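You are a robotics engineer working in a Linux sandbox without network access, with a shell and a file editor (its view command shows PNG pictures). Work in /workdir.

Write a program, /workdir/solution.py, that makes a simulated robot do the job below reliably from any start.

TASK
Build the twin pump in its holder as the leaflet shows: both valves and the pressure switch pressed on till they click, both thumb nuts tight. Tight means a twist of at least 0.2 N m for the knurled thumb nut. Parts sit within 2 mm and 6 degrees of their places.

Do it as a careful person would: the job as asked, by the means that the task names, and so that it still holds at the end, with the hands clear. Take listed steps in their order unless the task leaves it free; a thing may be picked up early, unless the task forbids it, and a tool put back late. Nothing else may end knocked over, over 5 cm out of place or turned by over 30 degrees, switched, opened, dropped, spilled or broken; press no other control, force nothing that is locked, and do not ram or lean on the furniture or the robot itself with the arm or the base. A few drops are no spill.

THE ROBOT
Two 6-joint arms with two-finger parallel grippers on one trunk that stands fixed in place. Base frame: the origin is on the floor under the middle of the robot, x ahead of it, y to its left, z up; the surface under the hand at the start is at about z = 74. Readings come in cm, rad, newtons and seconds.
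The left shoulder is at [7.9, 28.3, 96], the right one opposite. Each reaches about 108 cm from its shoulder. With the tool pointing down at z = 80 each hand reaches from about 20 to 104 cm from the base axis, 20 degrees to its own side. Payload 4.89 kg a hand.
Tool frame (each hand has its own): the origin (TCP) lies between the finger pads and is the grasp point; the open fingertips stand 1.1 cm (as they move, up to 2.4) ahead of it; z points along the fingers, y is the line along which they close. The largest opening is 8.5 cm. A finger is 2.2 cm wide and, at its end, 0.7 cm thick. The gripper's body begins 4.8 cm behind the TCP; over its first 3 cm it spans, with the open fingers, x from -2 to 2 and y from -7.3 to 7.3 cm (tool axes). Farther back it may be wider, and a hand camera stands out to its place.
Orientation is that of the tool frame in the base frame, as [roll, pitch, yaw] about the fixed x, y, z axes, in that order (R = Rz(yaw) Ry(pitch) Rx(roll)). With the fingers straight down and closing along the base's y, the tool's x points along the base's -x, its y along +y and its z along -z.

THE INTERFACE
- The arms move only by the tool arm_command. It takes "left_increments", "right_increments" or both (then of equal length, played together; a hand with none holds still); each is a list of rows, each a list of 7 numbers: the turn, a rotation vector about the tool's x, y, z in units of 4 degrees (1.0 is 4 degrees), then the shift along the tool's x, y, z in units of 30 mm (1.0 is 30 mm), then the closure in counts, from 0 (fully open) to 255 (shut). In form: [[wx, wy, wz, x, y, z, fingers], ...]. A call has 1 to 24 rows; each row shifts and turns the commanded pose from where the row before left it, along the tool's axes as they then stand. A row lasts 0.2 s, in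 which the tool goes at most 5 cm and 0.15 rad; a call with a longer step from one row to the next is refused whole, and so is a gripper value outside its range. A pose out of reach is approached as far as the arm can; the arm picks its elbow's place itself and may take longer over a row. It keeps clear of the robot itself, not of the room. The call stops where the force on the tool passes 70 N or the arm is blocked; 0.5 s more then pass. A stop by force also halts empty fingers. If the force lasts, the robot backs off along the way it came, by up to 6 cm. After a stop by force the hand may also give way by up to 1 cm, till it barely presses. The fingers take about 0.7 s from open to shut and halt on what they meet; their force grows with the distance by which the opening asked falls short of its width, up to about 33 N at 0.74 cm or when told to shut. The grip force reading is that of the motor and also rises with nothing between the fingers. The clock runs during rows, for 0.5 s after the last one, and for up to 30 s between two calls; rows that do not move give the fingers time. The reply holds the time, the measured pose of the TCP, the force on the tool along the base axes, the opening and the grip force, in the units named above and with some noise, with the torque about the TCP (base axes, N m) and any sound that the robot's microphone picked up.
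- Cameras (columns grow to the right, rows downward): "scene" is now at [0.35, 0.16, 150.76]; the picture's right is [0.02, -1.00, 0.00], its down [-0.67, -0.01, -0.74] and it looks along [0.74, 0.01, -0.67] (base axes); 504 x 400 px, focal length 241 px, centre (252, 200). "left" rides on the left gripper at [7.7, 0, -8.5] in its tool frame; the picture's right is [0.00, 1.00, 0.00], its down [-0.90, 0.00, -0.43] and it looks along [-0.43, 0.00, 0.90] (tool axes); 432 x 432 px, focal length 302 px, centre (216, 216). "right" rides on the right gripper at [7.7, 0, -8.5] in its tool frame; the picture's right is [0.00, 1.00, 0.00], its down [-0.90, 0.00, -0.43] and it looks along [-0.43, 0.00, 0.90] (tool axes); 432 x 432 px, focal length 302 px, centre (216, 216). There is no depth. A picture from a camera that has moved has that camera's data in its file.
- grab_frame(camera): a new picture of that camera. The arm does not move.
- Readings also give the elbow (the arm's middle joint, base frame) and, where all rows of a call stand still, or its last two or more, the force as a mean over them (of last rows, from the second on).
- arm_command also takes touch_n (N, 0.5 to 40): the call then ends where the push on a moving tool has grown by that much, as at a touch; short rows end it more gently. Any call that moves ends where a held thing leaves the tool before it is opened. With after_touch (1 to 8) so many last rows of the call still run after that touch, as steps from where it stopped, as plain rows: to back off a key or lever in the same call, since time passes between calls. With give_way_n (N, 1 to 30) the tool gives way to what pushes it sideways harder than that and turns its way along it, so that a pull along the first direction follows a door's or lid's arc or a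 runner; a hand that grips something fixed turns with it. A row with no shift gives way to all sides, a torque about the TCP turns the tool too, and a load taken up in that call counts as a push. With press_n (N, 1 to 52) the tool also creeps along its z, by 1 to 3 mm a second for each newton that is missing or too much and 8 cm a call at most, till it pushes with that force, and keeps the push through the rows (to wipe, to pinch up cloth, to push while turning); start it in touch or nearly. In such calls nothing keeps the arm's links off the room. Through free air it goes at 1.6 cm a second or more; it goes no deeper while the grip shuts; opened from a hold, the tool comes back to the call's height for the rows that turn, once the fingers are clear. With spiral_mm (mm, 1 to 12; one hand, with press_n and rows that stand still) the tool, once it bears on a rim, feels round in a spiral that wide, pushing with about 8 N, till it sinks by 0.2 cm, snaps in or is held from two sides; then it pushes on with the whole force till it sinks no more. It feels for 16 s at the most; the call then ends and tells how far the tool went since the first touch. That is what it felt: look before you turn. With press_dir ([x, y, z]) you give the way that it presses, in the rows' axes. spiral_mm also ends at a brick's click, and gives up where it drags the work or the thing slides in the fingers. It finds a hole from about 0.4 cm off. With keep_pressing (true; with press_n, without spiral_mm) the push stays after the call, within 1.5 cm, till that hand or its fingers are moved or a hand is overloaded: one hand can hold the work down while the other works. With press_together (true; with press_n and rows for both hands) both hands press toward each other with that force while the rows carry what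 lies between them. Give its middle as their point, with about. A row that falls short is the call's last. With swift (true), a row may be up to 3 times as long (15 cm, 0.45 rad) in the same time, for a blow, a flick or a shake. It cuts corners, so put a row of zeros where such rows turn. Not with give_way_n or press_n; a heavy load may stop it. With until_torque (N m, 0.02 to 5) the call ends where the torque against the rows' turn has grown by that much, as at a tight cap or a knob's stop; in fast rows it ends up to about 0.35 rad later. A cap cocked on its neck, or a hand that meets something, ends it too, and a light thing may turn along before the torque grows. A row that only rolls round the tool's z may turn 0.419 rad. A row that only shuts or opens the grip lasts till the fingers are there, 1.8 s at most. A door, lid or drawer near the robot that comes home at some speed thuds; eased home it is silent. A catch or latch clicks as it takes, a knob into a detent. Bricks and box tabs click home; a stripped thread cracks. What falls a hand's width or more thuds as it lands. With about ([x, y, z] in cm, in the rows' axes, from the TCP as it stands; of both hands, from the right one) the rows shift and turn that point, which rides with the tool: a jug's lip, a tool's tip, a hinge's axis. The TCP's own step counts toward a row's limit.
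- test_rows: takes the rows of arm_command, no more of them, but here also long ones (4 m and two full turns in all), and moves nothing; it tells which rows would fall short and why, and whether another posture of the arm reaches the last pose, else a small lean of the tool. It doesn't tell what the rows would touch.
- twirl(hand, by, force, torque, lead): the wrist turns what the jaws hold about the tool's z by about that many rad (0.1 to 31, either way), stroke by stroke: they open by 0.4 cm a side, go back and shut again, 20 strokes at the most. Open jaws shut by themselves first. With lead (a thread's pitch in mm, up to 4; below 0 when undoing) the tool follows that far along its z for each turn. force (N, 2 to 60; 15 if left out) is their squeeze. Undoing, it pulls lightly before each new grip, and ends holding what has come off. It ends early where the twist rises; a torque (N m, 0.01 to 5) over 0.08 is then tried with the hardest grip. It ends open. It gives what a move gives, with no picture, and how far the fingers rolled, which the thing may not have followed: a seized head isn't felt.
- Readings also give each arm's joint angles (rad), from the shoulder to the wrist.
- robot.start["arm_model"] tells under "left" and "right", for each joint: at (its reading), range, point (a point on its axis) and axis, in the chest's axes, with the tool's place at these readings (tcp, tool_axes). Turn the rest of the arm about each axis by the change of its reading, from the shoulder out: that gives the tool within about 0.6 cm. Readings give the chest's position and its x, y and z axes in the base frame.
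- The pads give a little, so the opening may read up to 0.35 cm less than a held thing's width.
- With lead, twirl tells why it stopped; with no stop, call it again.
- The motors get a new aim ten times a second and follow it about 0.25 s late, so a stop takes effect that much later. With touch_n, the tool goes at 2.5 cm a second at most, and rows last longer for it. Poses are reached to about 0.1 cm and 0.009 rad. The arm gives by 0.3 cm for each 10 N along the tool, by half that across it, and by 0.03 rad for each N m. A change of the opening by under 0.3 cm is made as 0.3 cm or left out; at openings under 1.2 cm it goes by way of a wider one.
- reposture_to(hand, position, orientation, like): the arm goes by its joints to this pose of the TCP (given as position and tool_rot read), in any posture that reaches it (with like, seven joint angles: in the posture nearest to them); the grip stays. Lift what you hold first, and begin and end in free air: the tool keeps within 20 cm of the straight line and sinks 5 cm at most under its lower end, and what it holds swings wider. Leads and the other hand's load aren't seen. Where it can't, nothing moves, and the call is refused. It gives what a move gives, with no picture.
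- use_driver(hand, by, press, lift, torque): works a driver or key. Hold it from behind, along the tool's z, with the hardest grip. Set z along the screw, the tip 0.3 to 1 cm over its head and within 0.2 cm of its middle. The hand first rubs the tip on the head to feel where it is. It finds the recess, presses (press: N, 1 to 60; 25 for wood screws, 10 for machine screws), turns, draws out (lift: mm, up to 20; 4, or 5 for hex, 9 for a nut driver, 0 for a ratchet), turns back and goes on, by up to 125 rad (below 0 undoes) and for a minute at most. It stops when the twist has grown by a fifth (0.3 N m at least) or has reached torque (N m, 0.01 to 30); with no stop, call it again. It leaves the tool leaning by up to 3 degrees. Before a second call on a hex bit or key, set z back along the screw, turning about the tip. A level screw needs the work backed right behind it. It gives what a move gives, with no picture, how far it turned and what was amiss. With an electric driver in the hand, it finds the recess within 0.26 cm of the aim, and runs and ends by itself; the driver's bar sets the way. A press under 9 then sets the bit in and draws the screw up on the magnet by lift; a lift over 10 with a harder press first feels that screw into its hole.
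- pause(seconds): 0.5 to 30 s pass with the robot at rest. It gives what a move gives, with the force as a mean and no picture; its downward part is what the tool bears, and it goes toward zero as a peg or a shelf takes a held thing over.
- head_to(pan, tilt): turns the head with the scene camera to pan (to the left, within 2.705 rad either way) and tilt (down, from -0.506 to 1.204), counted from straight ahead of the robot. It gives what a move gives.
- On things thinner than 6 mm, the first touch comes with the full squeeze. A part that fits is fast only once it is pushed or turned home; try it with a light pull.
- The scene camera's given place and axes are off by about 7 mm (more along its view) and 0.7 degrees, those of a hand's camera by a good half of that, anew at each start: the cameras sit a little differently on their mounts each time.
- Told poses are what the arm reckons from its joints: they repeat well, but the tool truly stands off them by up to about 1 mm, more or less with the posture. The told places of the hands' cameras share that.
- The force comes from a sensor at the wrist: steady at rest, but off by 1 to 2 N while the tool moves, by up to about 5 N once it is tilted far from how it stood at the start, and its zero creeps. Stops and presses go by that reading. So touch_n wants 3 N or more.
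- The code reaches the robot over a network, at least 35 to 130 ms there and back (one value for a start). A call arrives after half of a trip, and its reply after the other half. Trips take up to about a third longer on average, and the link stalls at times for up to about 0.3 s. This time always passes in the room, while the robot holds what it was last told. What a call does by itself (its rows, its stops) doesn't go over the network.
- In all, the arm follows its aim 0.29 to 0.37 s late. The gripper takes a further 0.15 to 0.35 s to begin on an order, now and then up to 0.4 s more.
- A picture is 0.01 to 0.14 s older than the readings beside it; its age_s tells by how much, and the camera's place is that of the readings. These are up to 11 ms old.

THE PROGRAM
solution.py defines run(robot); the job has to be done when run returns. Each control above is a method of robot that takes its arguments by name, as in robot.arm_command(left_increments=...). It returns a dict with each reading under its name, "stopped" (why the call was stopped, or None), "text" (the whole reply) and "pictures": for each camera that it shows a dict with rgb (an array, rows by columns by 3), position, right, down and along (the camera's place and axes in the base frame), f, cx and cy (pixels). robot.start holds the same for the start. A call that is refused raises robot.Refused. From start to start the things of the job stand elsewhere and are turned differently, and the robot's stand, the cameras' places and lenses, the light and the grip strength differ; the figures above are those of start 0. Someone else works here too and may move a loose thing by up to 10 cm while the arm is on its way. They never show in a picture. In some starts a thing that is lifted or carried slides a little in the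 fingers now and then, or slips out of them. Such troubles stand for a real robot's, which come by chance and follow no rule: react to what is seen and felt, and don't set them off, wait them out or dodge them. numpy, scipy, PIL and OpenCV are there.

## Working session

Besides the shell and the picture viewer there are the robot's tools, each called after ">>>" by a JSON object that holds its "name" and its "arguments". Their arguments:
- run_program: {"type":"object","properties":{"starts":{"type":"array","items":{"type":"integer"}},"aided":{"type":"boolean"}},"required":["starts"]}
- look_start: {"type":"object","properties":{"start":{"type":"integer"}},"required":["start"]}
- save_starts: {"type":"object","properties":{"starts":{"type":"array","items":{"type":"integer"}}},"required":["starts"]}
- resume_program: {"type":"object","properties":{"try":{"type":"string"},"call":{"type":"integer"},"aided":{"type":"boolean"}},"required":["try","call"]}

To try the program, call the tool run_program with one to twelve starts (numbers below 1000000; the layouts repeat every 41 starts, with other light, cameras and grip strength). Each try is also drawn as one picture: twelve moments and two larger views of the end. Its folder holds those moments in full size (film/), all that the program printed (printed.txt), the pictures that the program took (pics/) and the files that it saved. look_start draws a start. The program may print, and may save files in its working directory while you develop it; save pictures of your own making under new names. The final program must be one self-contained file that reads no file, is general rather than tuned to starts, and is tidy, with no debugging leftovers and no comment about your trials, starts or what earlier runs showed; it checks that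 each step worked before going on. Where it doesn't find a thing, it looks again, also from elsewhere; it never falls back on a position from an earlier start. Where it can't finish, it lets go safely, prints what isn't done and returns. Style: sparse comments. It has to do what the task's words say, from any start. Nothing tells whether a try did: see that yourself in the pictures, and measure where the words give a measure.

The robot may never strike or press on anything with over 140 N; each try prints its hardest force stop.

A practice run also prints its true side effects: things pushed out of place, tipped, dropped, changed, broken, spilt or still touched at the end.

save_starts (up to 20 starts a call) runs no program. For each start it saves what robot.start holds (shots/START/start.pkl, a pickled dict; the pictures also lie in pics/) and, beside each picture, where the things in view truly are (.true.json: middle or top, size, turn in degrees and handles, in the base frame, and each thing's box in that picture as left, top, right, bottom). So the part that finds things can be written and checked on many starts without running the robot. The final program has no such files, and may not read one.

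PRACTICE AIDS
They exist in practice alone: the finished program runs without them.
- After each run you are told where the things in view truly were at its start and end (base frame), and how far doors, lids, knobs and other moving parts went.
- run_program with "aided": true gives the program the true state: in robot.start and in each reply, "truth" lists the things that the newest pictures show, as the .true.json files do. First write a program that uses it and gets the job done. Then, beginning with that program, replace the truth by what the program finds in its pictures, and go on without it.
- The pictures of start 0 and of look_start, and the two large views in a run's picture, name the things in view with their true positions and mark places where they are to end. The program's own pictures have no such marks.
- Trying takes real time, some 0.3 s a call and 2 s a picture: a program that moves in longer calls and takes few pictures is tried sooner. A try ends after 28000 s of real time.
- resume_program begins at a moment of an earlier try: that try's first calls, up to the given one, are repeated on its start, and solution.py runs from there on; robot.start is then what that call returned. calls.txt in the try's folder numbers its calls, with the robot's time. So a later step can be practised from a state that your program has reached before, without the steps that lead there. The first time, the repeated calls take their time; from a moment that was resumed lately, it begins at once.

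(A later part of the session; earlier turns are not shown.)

```bash
cd /workdir && cat src/s4_arm.py
```

```text
# ---------------------------------------------------------------- the arms

DOWN = np.diag([-1.0, 1, -1, 1])
OPEN = 8.5


class Setback(Exception):
    """Something went wrong that another go may mend."""


class Unfinished(Exception):
    """The job cannot be finished."""


def tool_at(point, yaw, pitch=0.0):
    """Fingers down; at yaw 0 the camera is on the robot's side, and pitch leans the fingers away from it."""
    return shift(*point) @ turn(yaw * Z) @ turn(-pitch * Y) @ DOWN


def looking_at(point, distance, pitch, yaw):
    """The tool pose whose camera sees a point from pitch off the vertical, clear of the fingers."""
    pose = tool_at(point + distance * apply(turn(yaw * Z) @ turn(-pitch * Y), Z), yaw, pitch - CAMERA_PITCH + radians(6))
    return pose @ shift(*-CAMERA)


def yaw_and_lean(pose):
    quat = Rotation.from_matrix((pose @ DOWN)[:3, :3]).as_quat()
    yaw = 2 * np.arctan2(quat[2], quat[3])
    return yaw, rotation_of(turn(-yaw * Z) @ pose @ DOWN)


class Arm:
    def __init__(self, robot, hand):
        self.robot, self.hand = robot, hand
        self.side = 1 if hand == 'left' else -1
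        self.shoulder = np.array([6, 42 * self.side, 96])
        self.mount, self.offset = np.eye(4), np.zeros(3)  # corrections to the told places of camera and tool
        self.load = self.hold = self.sight = None  # the held thing, its pose in the tool frame, and its looks there
        self.clicked = False
        self.read(robot.start)
        self.aim, self.opening = self.pose, OPEN

    def read(self, reply):
        self.pose = shift(*reply[self.hand + '_position'] + self.offset)
        self.pose[:3, :3] = Rotation.from_euler('xyz', reply[self.hand + '_tool_rot']).as_matrix()
        self.width = reply[self.hand + '_grip_width']
        self.force = np.array(reply.get(self.hand + '_mean force', reply[self.hand + '_wrist_force']))
        self.stopped = reply.get('stopped') or ''
        self.clicked |= any(sound in str(reply.get('heard')) for sound in ('snap', 'click'))

    def joints(self, pose):
        """The heading of the arm's plane, the two wrist joints, and how far the arm is stretched."""
        wrist = pose[:3, 3] - 24.2 * pose[:3, 2]
        dx, dy, _ = wrist - self.shoulder
        heading = np.arctan2(dy, dx) + self.side * np.arcsin(min(1, 13.4 / np.hypot(dx, dy)))
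        ahead, across = turn(heading * Z)[:3, :2].T
        inner = wrist - 10 * unit(np.cross(pose[:3, 2], across))
        return heading, wrist, inner, np.hypot((inner - self.shoulder) @ ahead, inner[2] - self.shoulder[2])

    def roll(self, pose):
        return wrap(yaw_and_lean(pose)[0] - self.joints(pose)[0])

    def reaches(self, pose):
        return 22 < self.joints(pose)[3] < 80.8 and abs(self.roll(pose)) < radians(155) and self.side * pose[1, 3] > -24

    def bulk(self, pose, opening):
        """Points on the pads, and on the rest of the hand and under the wrist."""
        pads, body = hand_points(round(opening, 1))
        heading, wrist, inner, _ = self.joints(pose)
        outward = self.side * turn(heading * Z)[:3, 1]
        hubs = np.array([wrist, inner, inner + 7 * outward, inner + 14 * outward])
        belly = np.array([(x, y, -6) for x in (-4, -2, 0, 2, 4) for y in (-4, -2, 0, 2, 4)])
        return apply(pose, pads), np.vstack([apply(pose, body), (hubs[:, None] + belly).reshape(-1, 3)])

    def play(self, poses, **options):
        """Goes through the poses, a row each; returns why it stopped, if it did."""
        closure = float(np.clip(round(255 * (1 - self.opening / OPEN)), 0, 255))
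        for first in range(0, len(poses), 24):
            rows = []
            for pose in poses[first:first + 24]:
                step, self.aim = inv(self.aim) @ pose, pose
                rows.append([*map(float, np.degrees(rotation_of(step)) / 4), *map(float, step[:3, 3] / 3), closure])
            self.read(self.robot.arm_command(**{self.hand + '_increments': rows}, **options))
            if self.stopped or norm(self.aim[:3, 3] - self.pose[:3, 3]) > 1.5:
                self.aim = self.pose
            if self.load and ('left the tool' in self.stopped or self.width < self.opening + 0.25):
                self.let_go().fell = True
                raise Setback('it slipped out of the fingers')
            if self.stopped:
                return self.stopped
        return ''

    def let_go(self):
        thing, self.load = self.load, None
        thing.pose = self.pose @ self.hold
        return thing

    def line(self, start, goal, step):
        """Poses from start to goal that turn the way the wrist can."""
        (yaw0, lean0), (yaw1, lean1) = yaw_and_lean(start), yaw_and_lean(goal)
        sweep = self.roll(goal) + self.joints(goal)[0] - self.roll(start) - self.joints(start)[0]
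        sweep = wrap(yaw1 - yaw0) if abs(wrap(sweep)) < 0.2 else sweep
        way = goal[:3, 3] - start[:3, 3]
        count = int(np.ceil(max(norm(way) / step, np.hypot(sweep, norm(lean1 - lean0)) / 0.13, 0.01)))
        return [shift(*start[:3, 3] + t * way) @ turn((yaw0 + t * sweep) * Z) @ turn(lean0 + t * (lean1 - lean0)) @ DOWN
                for t in np.arange(1, count + 1) / count]

    def within_reach(self, pose):
        while self.joints(pose)[3] > 81.0:
            pose = shift(*0.2 * unit((self.shoulder - pose[:3, 3])[:2])) @ pose
        return pose

    def follow(self, corners, step):
        poses = [self.aim]
        for corner in corners:
            poses += self.line(poses[-1], self.within_reach(corner), step)
        if self.play(poses[1:] + poses[-1:]):
            raise Setback('the arm was stopped on its way')

    def move(self, goal, step=2.0):
        self.follow([goal], step)

    def rise(self, height, step=1.5):
        self.move(shift(z=height) @ self.aim, step)

    def travel(self, goal, relief):
        path = [self.aim] + self.line(self.aim, goal, 1.8)
        if self.load:  # parts are carried low
            path[1:-1] = [shift(z=min(self.aim[2, 3], goal[2, 3]) - pose[2, 3]) @ pose for pose in path[1:-1]]
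        heights = []
        for pose in path:
            points = [*self.bulk(pose, self.width), *self.bulk(pose, max(self.opening, 0))]
            if self.load:
                points.append(apply(pose @ self.hold, self.load.kind.shape.skin))
            heights.append(pose[2, 3] + max(0, 1.6 - relief.gap(np.vstack(points), 1.5)))
        heights = np.minimum(np.maximum.accumulate(heights), np.maximum.accumulate(heights[::-1])[::-1])
        near = np.abs(np.subtract.outer(*[np.arange(len(path))] * 2))
        heights = np.max(heights - 1.8 * np.maximum(near - 1, 0), 1)
        path = [shift(z=z - pose[2, 3]) @ pose for pose, z in zip(path, heights)]
        self.follow([path[0], *path[:-1:2], path[-1], path[-1], goal], 4.0)
        self.correct(goal, 0.2)

    def correct(self, goal, tolerance):
        for _ in range(3):
            error = inv(self.pose) @ goal
            if abs(error[:2, 3]).max() < tolerance and abs(error[2, 3]) < 0.2 and norm(rotation_of(error)) < tolerance / 8:
                break
            self.move(self.aim @ error)
        self.aim = goal if norm(goal[:3, 3] - self.pose[:3, 3]) < 0.3 else self.pose

    def feel(self, goal, force, step=0.25):
        """Goes toward a pose until it touches; returns whether it did."""
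        poses = self.line(self.aim, goal, step)
        start, way = self.aim, goal[:3, 3] - self.aim[:3, 3]
        stopped = self.play(poses + poses[-1:], touch_n=force)
        if stopped:
            self.aim = shift(*unit(way) * ((self.pose - start)[:3, 3] @ unit(way)) - way) @ goal
        return bool(stopped)

    def grip(self, opening):
        self.opening = opening
        self.play([self.aim])

    def press(self, force, **options):
        """Pushes along the tool, then eases off; returns why the push stopped, if it did."""
        stopped = self.play([self.aim] * 12, press_n=force, **options)
        sag = 0.05 * max(self.force[2], 0)
        self.aim = self.pose @ shift(z=sag)
        self.play([self.aim @ shift(z=-sag)])
        return stopped

    def click(self, forces):
        for force in forces:
            if not self.clicked:
                self.press(force)
        return self.clicked

    def view(self):
        picture = self.robot.grab_frame(camera=self.hand)['pictures'][self.hand]
        return View(picture, self.pose, self.width, self.mount)

    def take(self, thing, planned):
        """Notes how a thing sits in the shut fingers while it still rests where it lay."""
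        x, _, z = apply(inv(self.pose) @ planned, 2 * Z) - 2 * Z
        x *= thing.kind not in (HOUSING, GASKET)  # their waists settle on the pads
        self.load, self.hold, self.sight = thing, shift(x, 0, z) @ inv(planned) @ thing.pose, None
        pose = self.pose @ self.hold
        for sight in sightings(thing.kind, pose, [self.view()], held=True):
            self.sight = sight if len(sight.trace(pose).points) > 15 else None

    def check_hold(self):
        """Looks how far the held thing has slid in the fingers since."""
        if not self.sight:
            return
        self.sight.view, seen, before = self.view(), [self.sight], self.pose @ self.hold
        pose = refine(slide(before, seen, 0, heights=np.arange(-1, 0.5, 0.04)), seen, PLUMB)
        if edge_score(pose, seen) < 0.3:
            raise Setback('it has turned in the fingers')
        if abs(pose - before)[2, 3] > 0.1 and edge_score(pose, seen) > edge_score(before, seen) + 0.15:
            self.hold = inv(self.pose) @ shift(z=(pose - before)[2, 3]) @ before
```

```bash
cd /workdir && sed -n 1,330p src/s5_job.py
```

```text
# ---------------------------------------------------------------- grasps

@dataclass
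class Grasp:
    cost: float
    arm: Arm
    pose: np.ndarray
    width: float
    opening: float
    square: bool  # whether the part can be fitted from this grasp


def righting(hold):
    """How the tool must lean for a thing so held to be upright, and what share of that it can over the table."""
    x, y, z = hold[:3, 2]
    lean = np.arctan2(np.hypot(x, y), -z) * unit(np.array([y, 1e-6 - x, 0]))
    return lean, 1 / max(1, norm(lean[:2] / radians([45, 42 if lean[1] > 0 else 55])))


def grasp_options(thing, arms):
    kind = thing.kind
    spins = radians(np.arange(0, 360, 15)) if kind.round else (0, pi)
    leans = [0] if kind.round else radians([0, 6, -6, 12, -12, 18, -18])
    places = [(grip, thing.pose @ shift(x, 0, grip.level) @ turn(grip.swing))
              for grip in kind.grips for x in {grip.x, -grip.x}]
    for (grip, place), spin, pitch, lean in product(places, spins, radians(np.arange(-180, 180, 6)), leans):
        base = place @ tool_at(0 * Z, spin, pitch) @ turn(lean * X)
        if base[2, 2] > -0.55 or abs(base[2, 1]) > (0.6 if pitch == 0 else 0.33):
            continue
        spare = grip is not kind.grips[0]
        crooked = spare or pitch != 0 or lean != 0
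        needed, share = righting(inv(base) @ thing.pose)
        cost = 4.2 * crooked + spare + grip.x + (12 - 10 * share) * norm(needed)
        cost += 6 * abs(lean) + 2 * abs(base[2, 1]) + 0.7 * tilt_of(base @ DOWN)
        base = base @ shift(z=grip.depth - tip_lead(grip.width))
        for arm in arms:
            if arm.joints(base)[3] > 85:
                continue
            effort = 0.15 * abs(arm.roll(base) + arm.side * 0.8) + 0.02 * arm.joints(base)[3] + 0.3 * (arm is not arms[0])
            effort += sum(3 * np.exp(-(norm(rotation_of(inv(miss) @ base)) / 0.5) ** 2) for miss in thing.misses)
            for offset, back in product((0, 0.35, -0.35, 0.7, -0.7), (0, 0.12, 0.24, -0.3)[:3 + crooked]):
                yield Grasp(cost + effort + 1.5 * abs(offset) + 4 * back, arm, base @ shift(offset, 0, -back),
                            grip.width, 0.0, not crooked)


def best_grasp(thing, arms, relief):
    """The least awkward grasp that is in reach and clear of everything; None if there is none."""
    best, local, shape = None, inv(thing.pose), thing.kind.shape
    least = -0.3 if thing.kind is GASKET else 0.07  # so thin a part needs the fingertips down on what it lies on
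    for grasp in sorted(grasp_options(thing, arms), key=lambda g: g.cost):
        if best and grasp.cost >= best.cost:
            break
        pads, body = hand_points(round(grasp.width + 0.2, 1))[0], hand_points(round(grasp.width + 0.6, 1))[1]
        if (relief.gap(apply(grasp.pose, pads), 0.1) < least or not grasp.arm.reaches(grasp.pose)
                or relief.gap(apply(grasp.pose, body), 0.5) < 0.3
                or shape.distance(apply(local @ grasp.pose, pads)).min() < 0.02
                or shape.distance(apply(local @ grasp.pose, body)).min() < 0.25):
            continue
        blind = relief.blocks(thing.middle, apply(grasp.pose, CAMERA - 3 * Z))
        for extra, cost in ((1.6, 0.0), (1.0, 0.3), (0.5, 1.0)):
            pads, body = grasp.arm.bulk(grasp.pose, grasp.width + extra)
            if relief.gap(pads, 0.1) > least and relief.gap(body, 0.5) > 0.3:
                cramped = 1.0 * (relief.gap(pads, 0.5) < least) + 1.0 * (relief.gap(body, 1.5) < 1)
                cost += grasp.cost + 1.5 * blind + cramped * (1 + 2 * len(thing.misses))
                if not best or cost < best.cost:
                    best = Grasp(cost, grasp.arm, grasp.pose, grasp.width, grasp.width + extra, grasp.square)
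    return best


# ---------------------------------------------------------------- the job

class Job:
    def __init__(self, robot):
        self.robot = robot
        self.arms = [Arm(robot, 'left'), Arm(robot, 'right')]  # the one at work comes first
        self.ground = np.full((2, 2), TABLE + 15, np.float32)
        self.loose, self.pump = [], []
        self.close = []  # the views of the thing inspected last
        self.todo = list(STEPS)

    def others(self, thing=None):
        held = [arm.load for arm in self.arms]
        return [t for t in self.pump + self.loose if t is not thing and t not in held]

    def relief(self, without=None, cell=0.1):
        return Relief(self.others(without), self.ground, cell)

    def park(self, arm):
        arm.travel(tool_at([45, 45 * arm.side, 100], 0), self.relief(cell=0.5))

    def go(self, arm, pose):
        if arm is not self.arms[0]:
            self.park(self.arms[0])
            self.arms.reverse()
        arm.travel(pose, self.relief(cell=0.5))

    def look(self, arm, pose):
        arm.opening = OPEN
        self.go(arm, pose)
        return arm.view()

    # ------------------------------------------------------------ finding

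    def scan(self, yaw=0.0):
        views = []
        for arm in list(self.arms):
            columns = [45, 27, 9]
            for x, pitch in ((48, 0), (62, 0), (76, 0), (88, radians(15))):
                for y in columns:
                    pose = shift(x, y * arm.side, 96) @ turn(-pitch * Y) @ tool_at([0, 0, 0], yaw * arm.side)
                    views.append(self.look(arm, arm.within_reach(pose)))
                columns.reverse()
        return views

    def survey(self):
        """Finds the holder, corrects both cameras on it and maps the table."""
        self.park(self.arms[1])
        for yaw in (0, -1, 1):
            views = self.scan(yaw)
            close = [] if self.pump else self.find_holder(views)
            if self.pump:
                self.loose += find_things(views + close, [75, 0], (42, 60), self.others())
                self.ground = ground_heights(views, self.others()) if close else self.ground
                if len(self.loose) == sum(kind.count for kind in KINDS):
                    return
        if not self.pump:
            raise Unfinished('the holder was not found')

    def find_holder(self, views):
        """Returns the close views taken of it, if it was found."""
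        options = [standing(HOLDER, pose, views, span=1.5) for pose in blobs(HOLDER, views, [72, 0], (30, 45), TABLE, 3)]
        for holder in sorted((t for t in options if t.score > 0.15), key=lambda t: -t.score)[:2]:
            close = self.calibrate_on(holder)
            if close:
                self.pump = [holder]
                return close
        return []

    def calibrate_on(self, holder):
        stands = (25, 20, 0), (25, 35, 60), (24, 18, 125), (26, 40, 0), (25, 35, -60), (24, 18, -125)
        views, places = [], {}
        for arm in list(self.arms):
            poses = [looking_at(apply(holder.pose, 4 * Z), far, radians(pitch), radians(yaw)) for far, pitch, yaw in stands]
            own = [self.look(arm, pose) for pose in poses if arm.reaches(pose)]
            arm.mount[:] = np.eye(4)
            if len(own) < 3:
                return []
            holder.pose, score = calibrate(arm.mount, own, holder.pose)
            if score < 0.55:
                arm.mount[:] = np.eye(4)
                return []
            views, places[arm] = views + own, holder.pose[:3, 3]
        for arm in self.arms:
            arm.offset = holder.pose[:3, 3] - places[arm]
        return views

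    def views_of(self, point, distance, count, without=None):
        """Pictures of a place from different sides, as far as reach and the things around allow."""
        relief, options = self.relief(without, 0.5), []
        solid = self.relief(cell=0.5)
        stands = (0, 28, 0), (5, 28, 0.6), (3, 14, 0.8), (5, 42, 1.0), (10, 25, 1.4), (10, 52, 2)
        for arm, (far, pitch, cost), yaw in product(self.arms, stands, radians(np.arange(0, 360, 20))):
            pose = looking_at(point, distance + far, radians(pitch), yaw)
            if arm.reaches(pose) and solid.gap(np.vstack(arm.bulk(pose, OPEN)), 1.5) > 1.6:
                eye = apply(pose, CAMERA)
                effort = 0.15 * abs(arm.roll(pose) - arm.roll(arm.pose)) + 0.02 * norm((point - arm.shoulder)[:2])
                options.append((cost + 4 * relief.blocks(point, eye) + effort, arm, pose, unit(eye - point)))
        views, rays = [], []
        while options and len(views) < count:
            def price(option):
                alike = sum(max(0, 0.15 + 0.2 * count - norm(option[3] - ray)) for ray in rays)
                return option[0] + 8 * alike + (3 if views else 0.3) * (option[1] is not self.arms[0])
            _, arm, pose, ray = min(options, key=price)
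            views.append(self.look(arm, pose))
            rays.append(ray)
        return views

    def inspect(self, thing):
        self.close = self.views_of(thing.middle, 17 if thing.kind.round else 21, 3 if thing.fell else 2, thing)
        found = recognise(thing, self.close, self.others(thing), self.relief(thing)) if self.close else None
        if found:
            thing.pose, thing.score, thing.fell = found.pose, found.score, False
        return bool(found)

    def remap(self, views, centre, span):
        inside = [t for t in self.loose if (abs(t.middle - centre)[:2] < np.subtract(span, 2)).all()]
        gone = [t for t in inside if standing(t.kind, t.pose, views, self.others(t), 0.3).score < 0.25]
        self.loose = [t for t in self.loose if t not in gone]
        for thing in find_things(views, centre, span, self.others()):
            thing.fell = True
            self.loose.append(thing)

    def candidates(self, kind, last):
        """Where a part of this kind may be, the likeliest first, looking ever farther afield."""
        def known():
            near = last.middle if last else self.pump[0].middle
            return sorted((t for t in self.loose if t.kind is kind), key=lambda t: norm(t.middle - near))

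        def search(views, centre, span):
            before = list(self.loose)
            self.remap(views, centre, span)
            yield from (t for t in known() if t not in before)
            for place in lumps(kind, views, centre, max(span), self.others(), self.relief(), 3):
                self.loose.append(Thing(kind, shift(*place - kind.shape.middle), fell=True))
                yield self.loose[-1]

        first = [last] if last else known()[:1]
        yield from first
        for thing in first:
            centre = np.append(thing.middle[:2], TABLE + 1)
            yield from search(self.views_of(centre, 30, 3), centre, (18, 18))
        for yaw in (0, -1, 1):
            yield from search(self.scan(yaw), np.array([73, 0, TABLE]), (45, 62))
            yield from known()

    def locate(self, kind, last=None):
        if last and last.fell:
            points = apply(last.pose, kind.shape.skin)
            last.pose = shift(z=-self.relief(last).gap(points, 0.1)) @ last.pose
        for thing in self.candidates(kind, last):
            if self.inspect(thing):
                return thing
            self.loose.remove(thing)
        raise Unfinished(f'no {kind.name} was found')

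    # ------------------------------------------------------------ handling

    def pick(self, thing):
        """Takes a thing up; returns whether it can be fitted from that grasp."""
        grasp = best_grasp(thing, self.arms, self.relief(thing))
        if not grasp:
            self.clear_round(thing)
            raise Setback('there was no room to take it')
        arm, kind, goal = grasp.arm, thing.kind, grasp.pose
        arm.opening = grasp.opening
        self.go(arm, arm.within_reach(goal @ shift(z=-3)))
        seen = sightings(kind, thing.pose, [arm.view()], others=self.others(thing))
        if seen:
            now = rated(kind, refine(slide(thing.pose, seen, 0.2), seen), seen)
            if now.score < 0.25 or (now.score > 0.5 and norm(now.middle - thing.middle) > 0.35):
                thing.misses += (goal,)
                raise Setback('it is not where it was')
        blocked = arm.feel(goal, 8, 0.5) and norm((arm.pose - goal)[:3, 3]) > 0.25
        if not blocked:
            arm.grip(max(grasp.width - 1, 0.2))
        if blocked or not grasp.width - 0.45 < arm.width < max(grip.width for grip in kind.grips) + 0.45:
            thing.misses += (goal,)
            arm.grip(grasp.opening)
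            arm.move(arm.aim @ shift(z=-3))
            raise Setback('the fingers met something' if blocked else 'the fingers missed it')
        arm.take(thing, goal)
        if arm.feel(shift(z=2) @ arm.aim, 14 if kind is MOTOR else 5, 0.5):
            arm.feel(goal, 8)
            self.release(arm, 1.0).misses += (goal,)
            raise Setback('it is caught')
        thing.misses = ()
        return grasp.square and arm.width < grasp.width + 0.3

    def clear_round(self, thing):
        def gap(other):
            return thing.kind.shape.distance(apply(inv(thing.pose) @ other.pose, other.kind.shape.skin)).min()

        for other in sorted((t for t in self.loose if t is not thing and t.kind.grips and gap(t) < 4), key=gap):
            if self.inspect(other) and best_grasp(other, self.arms, self.relief(other)):
                self.pick(other)
                self.set_down(self.arms[0])
                return

    def release(self, arm, extra):
        thing = arm.let_go()
        arm.grip(arm.width + extra)
        arm.move(arm.aim @ shift(z=-3 if thing.kind.round or arm.aim[2, 2] < -0.9 else -7), 1.0)
        return thing

    def resting_poses(self, arm, relief):
        """Tool poses that stand the held part on the table, the most upright and handiest first."""
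        shape, here = arm.load.kind.shape, (arm.pose @ arm.hold)[:3, 3]
        lean, share = righting(arm.hold)
        room = min(shape.radius, 4) + 2.5 + shape.radius * (share < 0.8)
        spots = np.array([(x, y * arm.side, TABLE) for x in range(48, 88, 2) for y in range(-12, 48, 2)], float)
        spots = spots[relief.over(spots, round(min(shape.radius, 4) + 2.5)) > -0.1]
        crowded = (relief.over(spots + 5 * Z, 12) < 0) | (relief.over(spots, round(room)) < -0.1)
        climbs = relief.over(np.linspace([*here[:2], TABLE], spots, 40) + 4 * Z, 0.5).min(0) < 0
        order = norm(spots - here, axis=1) + 30 * crowded + 25 * climbs
        order += 5 * np.maximum(norm((spots - arm.shoulder)[:, :2], axis=1) - 82, 0)
        for part in (1, 0.85, 0.7, 0.4, 0):
            tilt = norm(lean) * (1 - part * share)
            if arm.load.kind in DRUMS and radians(50) < tilt < pi / 2:
                tilt = pi / 2
            lying = turn(inv(arm.hold)[:3, :3] @ unit(lean) * tilt)
            lying = shift(z=-apply(lying, shape.skin)[:, 2].min()) @ lying @ inv(arm.hold)
            pads, body = (apply(lying, points)[:, 2].min() for points in hand_points(round(arm.width + 1.5, 1)))
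            for spot in spots[np.argsort(order)] if pads > -0.6 and body > 0.3 else ():
                poses = [shift(*spot - min(pads, 0) * Z) @ turn(yaw * Z) @ lying for yaw in radians(np.arange(0, 360, 20))]
                yield from sorted(filter(arm.reaches, poses), key=lambda pose: abs(arm.roll(pose) - arm.roll(arm.pose)))

    def set_down(self, arm):
        relief = self.relief(cell=0.5)
        for pose in self.resting_poses(arm, relief):
            if (relief.gap(arm.bulk(pose, arm.width + 1.5)[1], 1.5) > 0.2
                    and relief.gap(apply(pose @ arm.hold, arm.load.kind.shape.skin), 2.5) > -0.1):
                self.go(arm, shift(z=1.7) @ pose)
                force, extra = (20, 1.0) if arm.load.kind is MOTOR else (4, 1.5)
                arm.feel(shift(z=-0.03) @ pose, force)
                self.release(arm, extra).fell = True
                return
        raise Unfinished('there is no room to put a part down')

    # ------------------------------------------------------------ fitting

    def seat(self, step, views=()):
        """The pose at which the part is home; with views, as they show its guide."""
        nominal, rise = apply(self.pump[0].pose, [step.place, 0, step.height]), 0
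        guide = min((t for t in self.pump if t.kind is step.guide), key=lambda t: norm((t.middle - nominal)[:2]))
        kind, along = guide.kind, yaw_of(self.pump[0].pose)
        spot = np.array([0 if kind.round else step.place * np.sign(np.cos(yaw_of(guide.pose) - along)), 0, kind.face])
        seen = [Sighting(view, kind.shape, guide.pose, self.others(guide)) for view in views]
        seen = [s for s in seen if len(s.near(spot, max(step.kind.shape.radius + 0.5, 2.5 * kind.round)).points) > 25]
        if len(seen) > 1:
            pose = slide(guide.pose, seen, 0.3, heights=(-0.1, 0, 0.1))
            pose = refine(pose, seen, PARALLEL if step.kind.round else UPRIGHT)
            if edge_score(pose, seen) > 0.35 and abs(pose - guide.pose)[2, 3] < 0.3:
                rise, guide.pose = (pose - guide.pose)[2, 3], levelled(pose, guide.pose[2, 3])
        along += 0 if kind.round else wrap(yaw_of(guide.pose) - along, pi)
        return shift(*apply(guide.pose, spot)[:2], nominal[2] + rise) @ turn(along * Z)

    def measure_seat(self, step):
        if step.guide is not HOLDER:
```

```bash
cd /workdir && sed -n 331,700p src/s5_job.py
```

```text
            self.seat(step, self.views_of(apply(self.seat(step), Z), 17 if step.kind.round else 21, 2))

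    def seated(self, thing, step, proud, leeway):
        """Whether the thing is in its seat, where it may yet stand proud by so much."""
        if norm((self.seat(step) - thing.pose)[:3, 3]) > 1.5:
            return False
        error = inv(self.seat(step, self.close)) @ thing.pose
        return (norm(error[:2, 3]) < leeway + (0.17 if step.kind in (WOBBLE, DIAPHRAGM, PLATE) else 0.25)
                and -0.35 - leeway < error[2, 3] < proud + leeway + 0.25 and tilt_of(error) < radians(5) + leeway / 4)

    def tool_for(self, arm, step, seat):
        """The tool pose at which the held part is home, with the hand between the studs."""
        want = yaw_of(seat) + pi / 2 * (step.kind is GASKET)
        want = min((want, want + pi), key=lambda yaw: abs(arm.roll(tool_at(seat[:3, 3], yaw))))
        spin = wrap(want - yaw_and_lean(seat @ inv(arm.hold))[0])
        return seat @ turn((spin if step.kind.round else pi * round(spin / pi)) * Z) @ inv(arm.hold)

    def line_up(self, arm, step, seat):
        """Brings the part over its seat, after a look at its hold from beside the pump."""
        over = shift(z=step.entry + 1.7) @ self.tool_for(arm, step, seat)
        poses = [over @ shift(*aside) for aside in ([(5, 0), (-7, 0)] if step.kind is GASKET else [(0, 6.5), (0, -6.5)])]
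        self.go(arm, min(poses, key=lambda p: norm((p - arm.pose)[:3, 3]) + 100 * (not arm.reaches(p))))
        arm.check_hold()
        self.go(arm, shift(z=step.entry + 0.45) @ self.tool_for(arm, step, seat))

    def lower(self, arm, step, seat):
        """Lowers the part by feel; returns whether it got into its seat."""
        def left():
            return (arm.pose @ arm.hold - seat)[2, 3] - step.short

        def sink(*forces):
            for force in forces:
                if left() > 0.15:
                    arm.feel(shift(z=-left() - 0.4) @ arm.aim, force)

        sink(*(4, 7) if step.kind.round else (4, 8, 12))
        if step.kind is VALVE:
            return left() < 0.6
        if left() > 0.2 and step.kind.round:
            found = 'sank' in arm.press(8, spiral_mm=3)
            sink(4)
            if found and left() < 0.4:
                return True
        if left() > 0.2:
            arm.check_hold()
        return left() < 0.3

    def insert(self, arm, step):
        """Puts the held part into its seat; returns whether it clicked there."""
        seat, arm.clicked = self.seat(step), False
        self.line_up(arm, step, seat)
        for nudge in [(0, 0)] + [(0.13, 0), (-0.13, 0), (0, 0.13), (0, -0.13)] * (not step.kind.round):
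            over = shift(z=step.entry + 0.45) @ self.tool_for(arm, step, seat) @ shift(*nudge)
            if any(nudge):
                arm.rise(over[2, 3] - arm.pose[2, 3])
            arm.correct(over, 0.055)
            if self.lower(arm, step, seat):
                arm.click((20, 30) if step.kind is VALVE else ())
                self.release(arm, 0.9).pose = shift(z=step.short * (step.kind is NUT)) @ seat
                return arm.clicked and step.kind is not NUT
        arm.rise(step.entry + 1)
        self.set_down(arm)
        self.measure_seat(step)
        raise Setback('it does not go in')

    def tool_over(self, arm, thing, height):
        yaw = yaw_of(self.pump[0].pose)
        poses = [tool_at(thing.pose[:3, 3] + height * Z, yaw + k * pi) for k in (0, 1)]
        return min(poses, key=lambda pose: abs(arm.roll(pose)))

    def click_home(self, arm, thing):
        """Presses on the thing with shut fingertips; returns whether it clicked."""
        top, arm.clicked = self.tool_over(arm, thing, thing.kind.shape.top + tip_lead(0)), False
        arm.grip(0)
        self.go(arm, shift(z=1.7) @ top)
        arm.feel(shift(z=-0.4) @ top, 4)
        arm.click((25, 38, 52))
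        arm.rise(3)
        return arm.clicked

    def tighten(self, arm, nut):
        rim = NUT.grips[0]
        grip = self.tool_over(arm, nut, rim.level - rim.depth + tip_lead(rim.width))
        arm.opening = rim.width + 1.2
        self.go(arm, shift(z=2.5) @ grip)
        arm.feel(grip, 8, 0.5)
        for _ in range(4):
            arm.read(self.robot.twirl(hand=arm.hand, by=31, lead=1.0, torque=0.3))
            arm.aim = arm.pose
            if arm.stopped:
                break
        tight = 'rose to the torque' in arm.stopped
        nut.pose = shift(z=max((arm.pose - grip)[2, 3], -0.6)) @ nut.pose
        arm.grip(rim.width + 1.2)
        arm.rise(3)
        return tight

    def fit(self, step):
        """Brings a part to its seat and fastens it, looking after each action at what came of it."""
        fasten = {VALVE: self.click_home, SWITCH: self.click_home, NUT: self.tighten}.get(step.kind)
        thing, fast, pressed, leeway = None, False, False, -0.05
        self.measure_seat(step)
        for _ in range(24):
            try:
                self.free_hands()
                if fast:
                    self.inspect(thing)
                else:
                    thing = self.locate(step.kind, thing if thing in self.loose else None)
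                slack = fasten and not fast
                home = self.seated(thing, step, step.short if slack else 0, max(leeway, 0))
                if home and not slack:
                    self.loose.remove(thing)
                    self.pump.append(Thing(step.kind, levelled(thing.pose, TABLE + step.height)))
                    return
                if home and not pressed:
                    fast, pressed = fasten(self.arms[0], thing), step.kind is not NUT
                elif fast:
                    thing.fell, leeway = True, min(leeway + 0.05, 0.2)
                elif self.pick(thing):
                    fast, pressed = self.insert(self.arms[0], step), False
                    leeway = min(leeway + 0.05, 0.2)  # each time the hand feels it home, the pictures count less
            except Setback as setback:
                print(f'{step.kind.name}: {setback}; trying again')
        raise Unfinished(f'the {step.kind.name} would not go home')

    def free_hands(self):
        if self.arms[0].load:
            self.set_down(self.arms[0])

    def walled_in(self, thing):
        """Whether a part lies where the growing pump will leave no room to take it."""
        holder = self.pump[0].pose
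        gap = HOLDER.shape.distance(apply(inv(holder) @ thing.pose, thing.kind.shape.skin)).min()
        if gap > 4 or thing.kind in (BOARD, MOTOR):
            return False
        built = [Thing(s.kind, holder @ shift(s.place, 0, s.height)) for s in STEPS]
        earlier = built[:[t.kind for t in built].index(thing.kind) + thing.kind.count - 1]
        grasp = best_grasp(thing, self.arms, Relief(self.others(thing) + earlier, self.ground))
        return not (grasp and grasp.square)

    def make_room(self):
        for thing in [t for t in self.loose if self.walled_in(t)]:
            for _ in range(6):
                try:
                    self.free_hands()
                    thing = self.locate(thing.kind, thing if thing in self.loose else None)
                    if not self.walled_in(thing):
                        break
                    self.pick(thing)
                except Setback as setback:
                    print(f'{thing.kind.name}: {setback}; trying again')

    def build(self):
        self.survey()
        self.make_room()
        while self.todo:
            self.fit(self.todo[0])
            self.todo.pop(0)

    def stand_clear(self):
        arm = self.arms[0]
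        for _ in range(3):
            with suppress(Unfinished, Setback, self.robot.Refused):
                self.free_hands()
                arm.opening = OPEN
                self.park(arm)
                return


def run(robot):
    job = Job(robot)
    try:
        job.build()
        print('The pump is built.')
    except Exception as trouble:
        print(f'Stopped: {trouble}. Not done: ' + ', '.join(step.kind.name for step in job.todo))
    job.stand_clear()
```

```bash
cd /workdir && cat src/s[0-9]*.py > solution.py && python3 -c "import solution" && cat dev/lib.py dev/hook.py dev/x_drop.py dev/t20.py dev/t16.py dev/t8.py dev/mk dev/dr dev/ed.py; ls; nproc
```

```text
import glob,pickle,time,sys
for _f in sorted(glob.glob('/workdir/src/s[0-9]*.py')): exec(compile(open(_f).read(),_f,'exec'))
from util import save,tile
np.set_printoptions(precision=3,suppress=True,linewidth=170)
NAMES={'motor':MOTOR,'drive hub':HUB,'bearing':BEARING,'wobble':WOBBLE,'housing':HOUSING,'diaphragm':DIAPHRAGM,'valve plate':PLATE,'umbrella':VALVE,'gasket':GASKET,'pump head':HEAD,'nut':NUT,'switch':SWITCH,'board':BOARD}
def kind_of(n):
    return next((k for s,k in NAMES.items() if s in n),None)
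def oldviews(run,mounts=None):
    mounts=mounts or {'left':np.eye(4),'right':np.eye(4)};V=[]
    for f in sorted(glob.glob(f'/workdir/runs/{run}/g*.pkl')):
        d=pickle.load(open(f,'rb'));T=np.eye(4);T[:3,:3]=d['R'];T[:3,3]=d['p']
        v=View(d['pic'],T,d['w'],mounts[d['cam']]);v.tag=d['tag'];v.cam=d['cam'];v.truth=d['truth'];V.append(v)
    return V,mounts
def truths(V):
    out={}
    for v in V:
        for t in v.truth or []: out[(t['name'],round(t['centre'][0]),round(t['centre'][1]))]=t
    return list(out.values())
def draw(v,items=(),z=2,crop=None,at=None,gam=.7,mask=False):
    im=cv2.resize(v.rgb,None,fx=z,fy=z,interpolation=cv2.INTER_CUBIC);im=(255*(im/255.)**gam).astype(np.uint8)
    if mask:
        c,_=cv2.findContours(cv2.resize(v.clear,None,fx=z,fy=z),cv2.RETR_LIST,cv2.CHAIN_APPROX_NONE);cv2.drawContours(im,c,-1,(255,255,0),1)
    U=None
    for P in items:
        U=(v.project(P)+.5)*z
        for u in U.astype(int):
            if 0<=u[0]<im.shape[1]-1 and 0<=u[1]<im.shape[0]-1: im[u[1]:u[1]+1+(z>2),u[0]:u[0]+1+(z>2)]=(255,0,255)
    if crop:
        c=((v.project(at)+.5)*z if at is not None else (U.min(0)+U.max(0))/2).astype(int);x0=np.clip(c[0]-crop//2,0,im.shape[1]-crop);y0=np.clip(c[1]-crop//2,0,im.shape[0]-crop);im=im[y0:y0+crop,x0:x0+crop]
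    return np.ascontiguousarray(im)
def label(im,s):
    cv2.putText(im,s,(3,14),0,.45,(255,255,255),1);return im
KN={k.name:k for k in KINDS+(HOLDER,)}
def rundir(run): return glob.glob(f'/workdir/runs/{run}')[0]
def newview(run,n):
    d=pickle.load(open(f'{rundir(run)}/v{n:03d}.pkl','rb'));pic=dict(d['pic'],rgb=cv2.imdecode(d['pic']['rgb'],1))
    v=View(pic,d['tool'],d['w'],d['mount']);v.n=n
    for k in('tag','cam','truth','hold'): setattr(v,k,d[k])
    v.load=KN.get(d['load']);v.pump=[Thing(KN[a],p,fell=f) for a,p,f in d['pump']];v.loose=[Thing(KN[a],p,fell=f) for a,p,f in d['loose']]
    return v
def edges_of(t,v,whole=False): return apply(t.pose,t.kind.shape.edges(apply(inv(t.pose),v.eye))[0])
import re
TN={'thumb nut':'nut'}
def truth_of(v,kind,p):
    c=[t for t in v.truth or [] if TN.get(kind.name,kind.name) in t['name']]
    return min(c,key=lambda t:norm(np.array(t['centre'])-p)) if c else None
def events(run,word):
    for l in open(rundir(run)+'/log.txt'):
        m=re.match(r'\S+\s+'+word+r' (\[[\d, ]*\]|\d+)(.*)',l)
        if m: yield eval(m[1]),m[2]

_nv=newview
@lru_cache(None)
def recal(run):
    V=[_nv(run,n) for n in range(36)];M={'left':np.eye(4),'right':np.eye(4)};O={}
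    for v in V: v.mount=M[v.cam]
    h=max([standing(HOLDER,p,V[:24],span=1.5) for p in blobs(HOLDER,V[:24],[72,0],(30,45),TABLE,3)],key=lambda t:t.score)
    for cam in ('right','left'):
        h.pose,s=calibrate(M[cam],[v for v in V[24:] if v.cam==cam and v.tag not in('scan','views_of')],h.pose);p=h.pose[:3,3]
        O[cam]=np.append(p[:2]-[round((p[0]-4.5)/5)*5+4.5,round(p[1]/5)*5],0)
    return M,O
def newview(run,n):
    v=_nv(run,n)
    if int(run[:3])<22 and not run.endswith('t7'):
        M,O=recal(run);v.mount=M[v.cam];v.told=shift(*-O[v.cam])@v.told;v.tool=shift(*-O[v.cam])@v.tool
    return v


# ======== development hook
import builtins,pickle,time,traceback,sys
np.set_printoptions(precision=2,suppress=True,linewidth=200)
_LOG=open('log.txt','w');_S=dict(t=0,n=0,calls=0,truth=None)
def log(*a): builtins.print(f"{_S['t']:.0f}#{_S['calls']}",*a,file=_LOG,flush=True)
def print(*a):
    log('PRINT',*a)
    if 'trying again' not in a[0]: builtins.print(a[0][:90])
def ps(T): return f"{T[:3,3]} y{np.degrees(yaw_of(T)):.1f} t{np.degrees(tilt_of(T)):.1f}"
def ts(T):
    y,l=yaw_and_lean(T);return f"{T[:3,3]} y{np.degrees(wrap(y)):.1f} l{np.degrees(l[:2]).round(1)}"
def hs(H): return f"{H[:3,3]} up{np.degrees(H[:2,2]).round(1)} y{np.degrees(wrap(yaw_of(H),pi/2)):.1f}"
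def tru(kind,p):
    key={'motor unit':'motor unit','pump head':'pump head','thumb nut':'nut'}.get(kind.name,kind.name)
    c=[t for t in _S['truth'] or [] if key in t['name']]
    if not c: return ''
    t=min(c,key=lambda t:norm(np.array(t['centre'][:2])-p[:2]))
    return f"TRUE {t['centre'][:2]} {t['foot_top_z'][0]} y{t['yaw']:.0f} t{t['tilt']}"
def wrapm(cls,name,after=None,before=None):
    f=getattr(cls,name) if cls else globals()[name]
    def g(*a,**k):
        if before: before(*a,**k)
        r=f(*a,**k)
        if after: after(r,*a,**k)
        return r
    setattr(cls,name,g) if cls else globals().__setitem__(name,g)
def _read(r,s,rep):
    _S['t']=rep['clock'];_S['calls']+=rep is not s.robot.start
    if (s.stopped and 'changed by as much' not in s.stopped) or rep.get('heard'): log('   !',s.hand,s.stopped[:230],rep.get('heard') or '',rep.get('fingers rolled',''),ts(s.pose),s.width,s.force)
    _S['rep']=rep
    if 'strokes' in rep or 'spiral' in rep['text']: builtins.print(_S['t'],rep['text'],file=open('texts.txt','a'))
wrapm(Arm,'read',_read)
def _view(s):
    rep=s.robot.grab_frame(camera=s.hand);pic=rep['pictures'][s.hand];_S['truth']=rep.get('truth');_S['calls']+=1
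    v=View(pic,s.pose,s.width,s.mount);v.n=_S['n'];_S['n']+=1
    f=sys._getframe(1);tag=f.f_code.co_name if f.f_code.co_name!='look' else f.f_back.f_code.co_name
    J=_S['job'];tl=lambda L:[(t.kind.name,t.pose,t.fell) for t in L]
    pickle.dump(dict(pic=dict(pic,rgb=cv2.imencode('.png',pic['rgb'])[1]),tool=s.pose,w=s.width,mount=s.mount,cam=s.hand,tag=tag,truth=_S['truth'],pump=tl(J.pump),loose=tl(J.loose),load=s.load and s.load.kind.name,hold=s.hold),open(f'v{v.n:03d}.pkl','wb'))
    return v
Arm.view=_view
wrapm(Job,'__init__',lambda r,s,robot:_S.update(job=s))
wrapm(None,'calibrate',lambda r,m,v,h:log('calibrated',ps(r[0]),round(r[1],2),m[:3,3],np.degrees(rotation_of(m))))
def _surv(r,s):
    np.save('ground.npy',s.ground);log('MAP',len(s.loose),'; '.join(f'{t.kind.name} {t.pose[:2,3].round()} {t.score:.2f}' for t in s.loose if t.score<.55),'MISSING',[k.name for k in KINDS if sum(t.kind is k for t in s.loose)<k.count])
wrapm(Job,'survey',_surv)
wrapm(Job,'fit',before=lambda s,st:log('==',st.kind.name,st.place))
wrapm(None,'recognise',lambda r,g,V,*a:log(' seen',[v.n for v in V],g.kind.name,'fell'*bool(g.fell),r and f'{ps(r.pose)} s{r.score:.2f}',tru(g.kind,(r or g).middle)))
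wrapm(None,'find_things',lambda r,V,c,sp,k:len(k)>1 and log(' found',V[0].n,V[-1].n,'; '.join(f'{t.kind.name} {t.pose[:2,3].round()} {t.score:.2f}' for t in r)))
wrapm(None,'best_grasp',lambda g,t,*a:log(' grasp',t.kind.name,g and f'{g.arm.hand} c{g.cost:.1f} {ts(g.pose)} open{g.opening:.1f} {"square" if g.square else "CROOKED"}'))
wrapm(Arm,'take',lambda r,a,t,g:log(' held',_S['n']-1,hs(a.hold),'w',a.width))
wrapm(Arm,'check_hold',lambda r,a:log(' hover',_S['n']-1,'SLID '+hs(a.hold) if a.hold is not _S['h0'] else '','world',ps(a.pose@a.hold),tru(a.load.kind,a.pose[:3,3])),lambda a:_S.update(h0=a.hold))
wrapm(Job,'seat',lambda r,*a:_S.update(seat=r))
wrapm(Job,'measure_seat',lambda r,s,st:log(' seat',_S['n']-2,ps(_S['seat']),'moved',(_S['seat']-_S['seat0'])[:3,3]),lambda s,st:_S.update(seat0=s.seat(st)))
wrapm(Job,'lower',lambda r,s,a,st,h:log(' lower','ok' if r else 'STUCK',(a.pose@a.hold-h)[:3,3],'F',a.force))
wrapm(Job,'seated',lambda r,s,t,st,*l:t.pose[2,3]>74.5 and norm((s.pump[0].pose-t.pose)[:2,3])<8 and log(' SEATED' if r else ' NOT SEATED',ps(inv(_S['seat'])@t.pose)))
wrapm(Arm,'press',lambda r,s,f,**k:log(' SPIRAL' if k else ' press',f,s.pose[:3,3],(s.pose-_S['p0'])[:3,3],s.force),lambda s,f,**k:_S.update(p0=s.pose))
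wrapm(Arm,'feel',lambda r,s,g,f,st=.25:r and st==.5 and log(' TOUCH',(s.pose-g)[:3,3],s.force,_S['rep'][s.hand+'_torque'],s.stopped[30:200]))
wrapm(Job,'set_down',lambda r,s,a:log(' set down',ts(a.pose)))
_run=run
def run(robot):
    t=time.process_time()
    try: (globals().get('experiment') or _run)(robot)
    except Exception: log(traceback.format_exc());builtins.print('CRASH')
    log('END cpu',round(time.process_time()-t))

_R=np.random.default_rng();_D=dict(n=0,fuse=None)
wrapm(Job,'fit',before=lambda s,st:_D.update(n={GASKET:2,HEAD:1,HOUSING:1,SWITCH:1}.get(st.kind,int(_R.random()<.5))))
wrapm(Arm,'take',lambda r,a,t,g:_D.update(fuse=int(_R.integers(1,17)) if _D['n'] else None))
_play=Arm.play
def _dropping(s,poses,**o):
    if s.load and _D['fuse'] is not None and not o and len(poses)>6:
        k=_D['fuse']
        if k<len(poses)-3:
            _D['fuse']=None;_D['n']-=1;rows=[]
            for i,p in enumerate(poses[:k+4]):
                st,s.aim=inv(s.aim)@p,p;w=s.opening if i<k else s.width+.8
                rows.append([*map(float,np.degrees(rotation_of(st))/4),*map(float,st[:3,3]/3),float(round(255*(1-w/OPEN)))])
            s.read(s.robot.arm_command(**{s.hand+'_increments':rows}));s.aim=s.pose;log(' DROP',ts(s.pose))
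            s.let_go().fell=True;raise Setback('DROPPED')
        _D['fuse']-=len(poses)-3
    return _play(s,poses,**o)
Arm.play=_dropping
from lib import *
import lib
run,ns='028_start17',[138,139,140]
k=DIAPHRAGM;V=[newview(run,n) for n in ns];G=np.load(rundir(run)+'/ground.npy')
g=[x for x in V[0].loose if x.kind is k and x.fell][0];oth=[x for x in V[0].pump+V[0].loose if x is not g]
ff=lib.free_fit
def free(kind,pose,views,others,spans):
    r=ff(kind,pose,views,others,spans)
    if len(spans)==4: print('  ',round(r[0],1),r[1][:3,3],round(np.degrees(tilt_of(r[1]))),round(rated(kind,r[1],sightings(kind,r[1],views,others=others)).score,2))
    return r
lib.free_fit=free
for s in (k.shape,Shape([Slab(2.23,0,.45),Slab(.67,.45,1.2)],(),[Slab(.69,.2,.45)])):
    k.shape=s;r=recognise(g,V,oth,Relief(oth,G));print(g.pose[:3,3],r and (r.pose[:3,3],r.score),truth_of(V[0],k,g.middle))
save('t',tile([draw(v,[],z=1) for v in V],3))
# hard recognise cases (fell)
from lib import *
from multiprocessing import Pool
cv2.setNumThreads(1)
C=[('022_start7',[86,87,88],NUT,(63.9,13.7)),('022_start7',[125,126,127],NUT,(63.9,13.7)),('022_start5',[83,84,85],NUT,(68.1,10)),
('022_start5',[165,166,167],HEAD,(84.1,-17)),('022_start5',[169,170],HEAD,(84.1,-17)),('022_start7',[209,210,211],HEAD,(82.7,-12.7)),('022_start7',[213,214],HEAD,(82.7,-12.7)),
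('022_start5',[108,109,110],HOUSING,(59.4,-32.6)),('022_start7',[152,153,154],HOUSING,(53.2,-13.9)),('022_start7',[74,75,76],VALVE,(66.1,-2)),('022_start5',[45,46,47],HUB,(62.4,7.7)),('023_start23',[210,211,212],NUT,(67.2,7.4)),('026_start5',[100,101,102],MOTOR,(77,41)),('026_start21',[137,138,139],MOTOR,(60,27)),('025_start4',[97,98,99],MOTOR,(49,47)),('026_start10',[57,58],MOTOR,(80,24)),('026_start21',[81,82],WOBBLE,(70,20)),('026_start21',[85,86],WOBBLE,(70,20)),('026_start21',[76,77,78],WOBBLE,(70,20)),('025_start21',[113,114,115],SWITCH,(77,12.5))]
def one(i):
    run,ns,k,p=C[i];V=[newview(run,n) for n in ns];G=np.load(rundir(run)+'/ground.npy')
    oth=[x for x in V[0].pump+V[0].loose if not(x.kind is k and (k.count==1 or norm(x.pose[:2,3]-p)<4))]
    t0=time.time();r=recognise(Thing(k,shift(p[0]+.8,p[1]-.7,74),fell=True),V,oth,Relief(oth,G))
    print(run,ns,k.name,r and (r.middle.round(2),round(np.degrees(tilt_of(r.pose))),round(r.score,2)),round(time.time()-t0,1),flush=True)
    z=3 if k.round else 1
    return [draw(v,[edges_of(r,v)] if r else [],z=z,crop=270,at=np.array([*p,75])) for v in V[:2]]
sel=[int(a) for a in sys.argv[1:]] or range(len(C))
save('t',tile(sum(Pool(2).map(one,sel,1),[]),6))
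# recognise benchmark: caches all inspections of the given runs; prints those that disagree with the truth
from lib import *
from lib import _nv
from multiprocessing import Pool
cv2.setNumThreads(1)
def one(run):
  rng=np.random.default_rng(0);out=[];n=0;G=np.load(rundir(run)+'/ground.npy')
  for ns,rest in events(run,'seen'):
    k=next(k for k in KINDS if rest.strip().startswith(k.name))
    if 'None' in rest or 'TRUE' not in rest or (ONLY and not any(o in k.name for o in ONLY)): continue
    p=np.array(re.search(r'\[(.*?)\]',rest)[1].split(),float);V=[newview(run,n) for n in ns];t=truth_of(V[-1],k,p+k.shape.middle)
    T=shift(*t['centre'][:2],t['foot_top_z'][0])@turn(radians(t['yaw'])*Z)
    if t['tilt']>2 or norm((T[:3,3]-p)[:2])>1: continue
    oth=[x for x in V[0].pump+V[0].loose if not(x.kind is k and norm((x.pose-T)[:2,3])<2)]
    e=.15 if T[2,3]>76 else .5
    t0=time.time();r=recognise(Thing(k,shift(*rng.uniform(-e,e,3)*[1,1,.3])@T@turn(rng.uniform(-.1,.1)*e*Z),fell=FELL),V,oth,Relief(oth,G));n+=1
    if not r or norm((r.pose-T)[:2,3])>.17 or abs((r.pose-T)[2,3])>.2 or tilt_of(r.pose)>0.01 or r.score<.55: out.append(f'{run} {ns} {k.name} {T[2,3]} '+(f'{(r.pose-T)[:3,3].round(2)} t{np.degrees(tilt_of(r.pose)):.0f} s{r.score:.2f}' if r else 'None'))
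  return out,n
FELL='fell' in sys.argv;ONLY=[a[2:] for a in sys.argv if a[:2]=='k=']
runs=[d.split('/')[-1] for a in sys.argv[1:] for d in sorted(glob.glob(f'/workdir/runs/{a}*')) if '021_start7' not in d]
R=Pool(2).map(one,runs,1)
for o,n in R: o and print(*o,sep='\n')
print(sum(n for _,n in R))
#!/bin/bash
cd /workdir; cat src/s[0-9]*.py dev/hook.py $@ > solution.py
#!/bin/bash
# per run: steps with their duration and setbacks
for d in /workdir/runs/$1_*; do echo -n "## ${d##*_}: "; awk '{t=$1+0} / == |END/{if(k&&(s||t-t0>330))printf "%s@%d+%d[%s] ",k,t0,t-t0,s; k=$(NF-1);t0=t;s=""} /DROPPED/{s=s"D"} /slipped out/{s=s"S"} /missed it/{s=s"m"} /met something/{s=s"b"} /not where/{s=s"w"} /no room/{s=s"r"} /is caught/{s=s"c"} /not go in/{s=s"i"} /has turned/{s=s"t"} /on its way/{s=s"X"} /passed its limit/{s=s"F"} / set down/{s=s"."} /None/&&/seen/{s=s"?"} /NOT SEATED/{s=s"n"} /Stopped|Traceback/{s=s" FAIL"} END{print ""}' $d/log.txt; done
def sub(f,a,b,n=1):
    p=f if '/' in f else __import__('glob').glob(f'/workdir/src/{f}*.py')[0];s=open(p).read()
    assert s.count(a)==n,(s.count(a),a)
    open(p,'w').write(s.replace(a,b))
def between(f,a,b,new):
    p=f if '/' in f else __import__('glob').glob(f'/workdir/src/{f}*.py')[0];s=open(p).read()
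    assert s.count(a)==1,(s.count(a),a)
    i=s.index(a);j=s.index(b,i+1) if b else len(s)
    open(p,'w').write(s[:i]+new+s[j:])
bak
dev
log.txt
pics
runs
shots
solution.py
src
start0
tab.py
2
```

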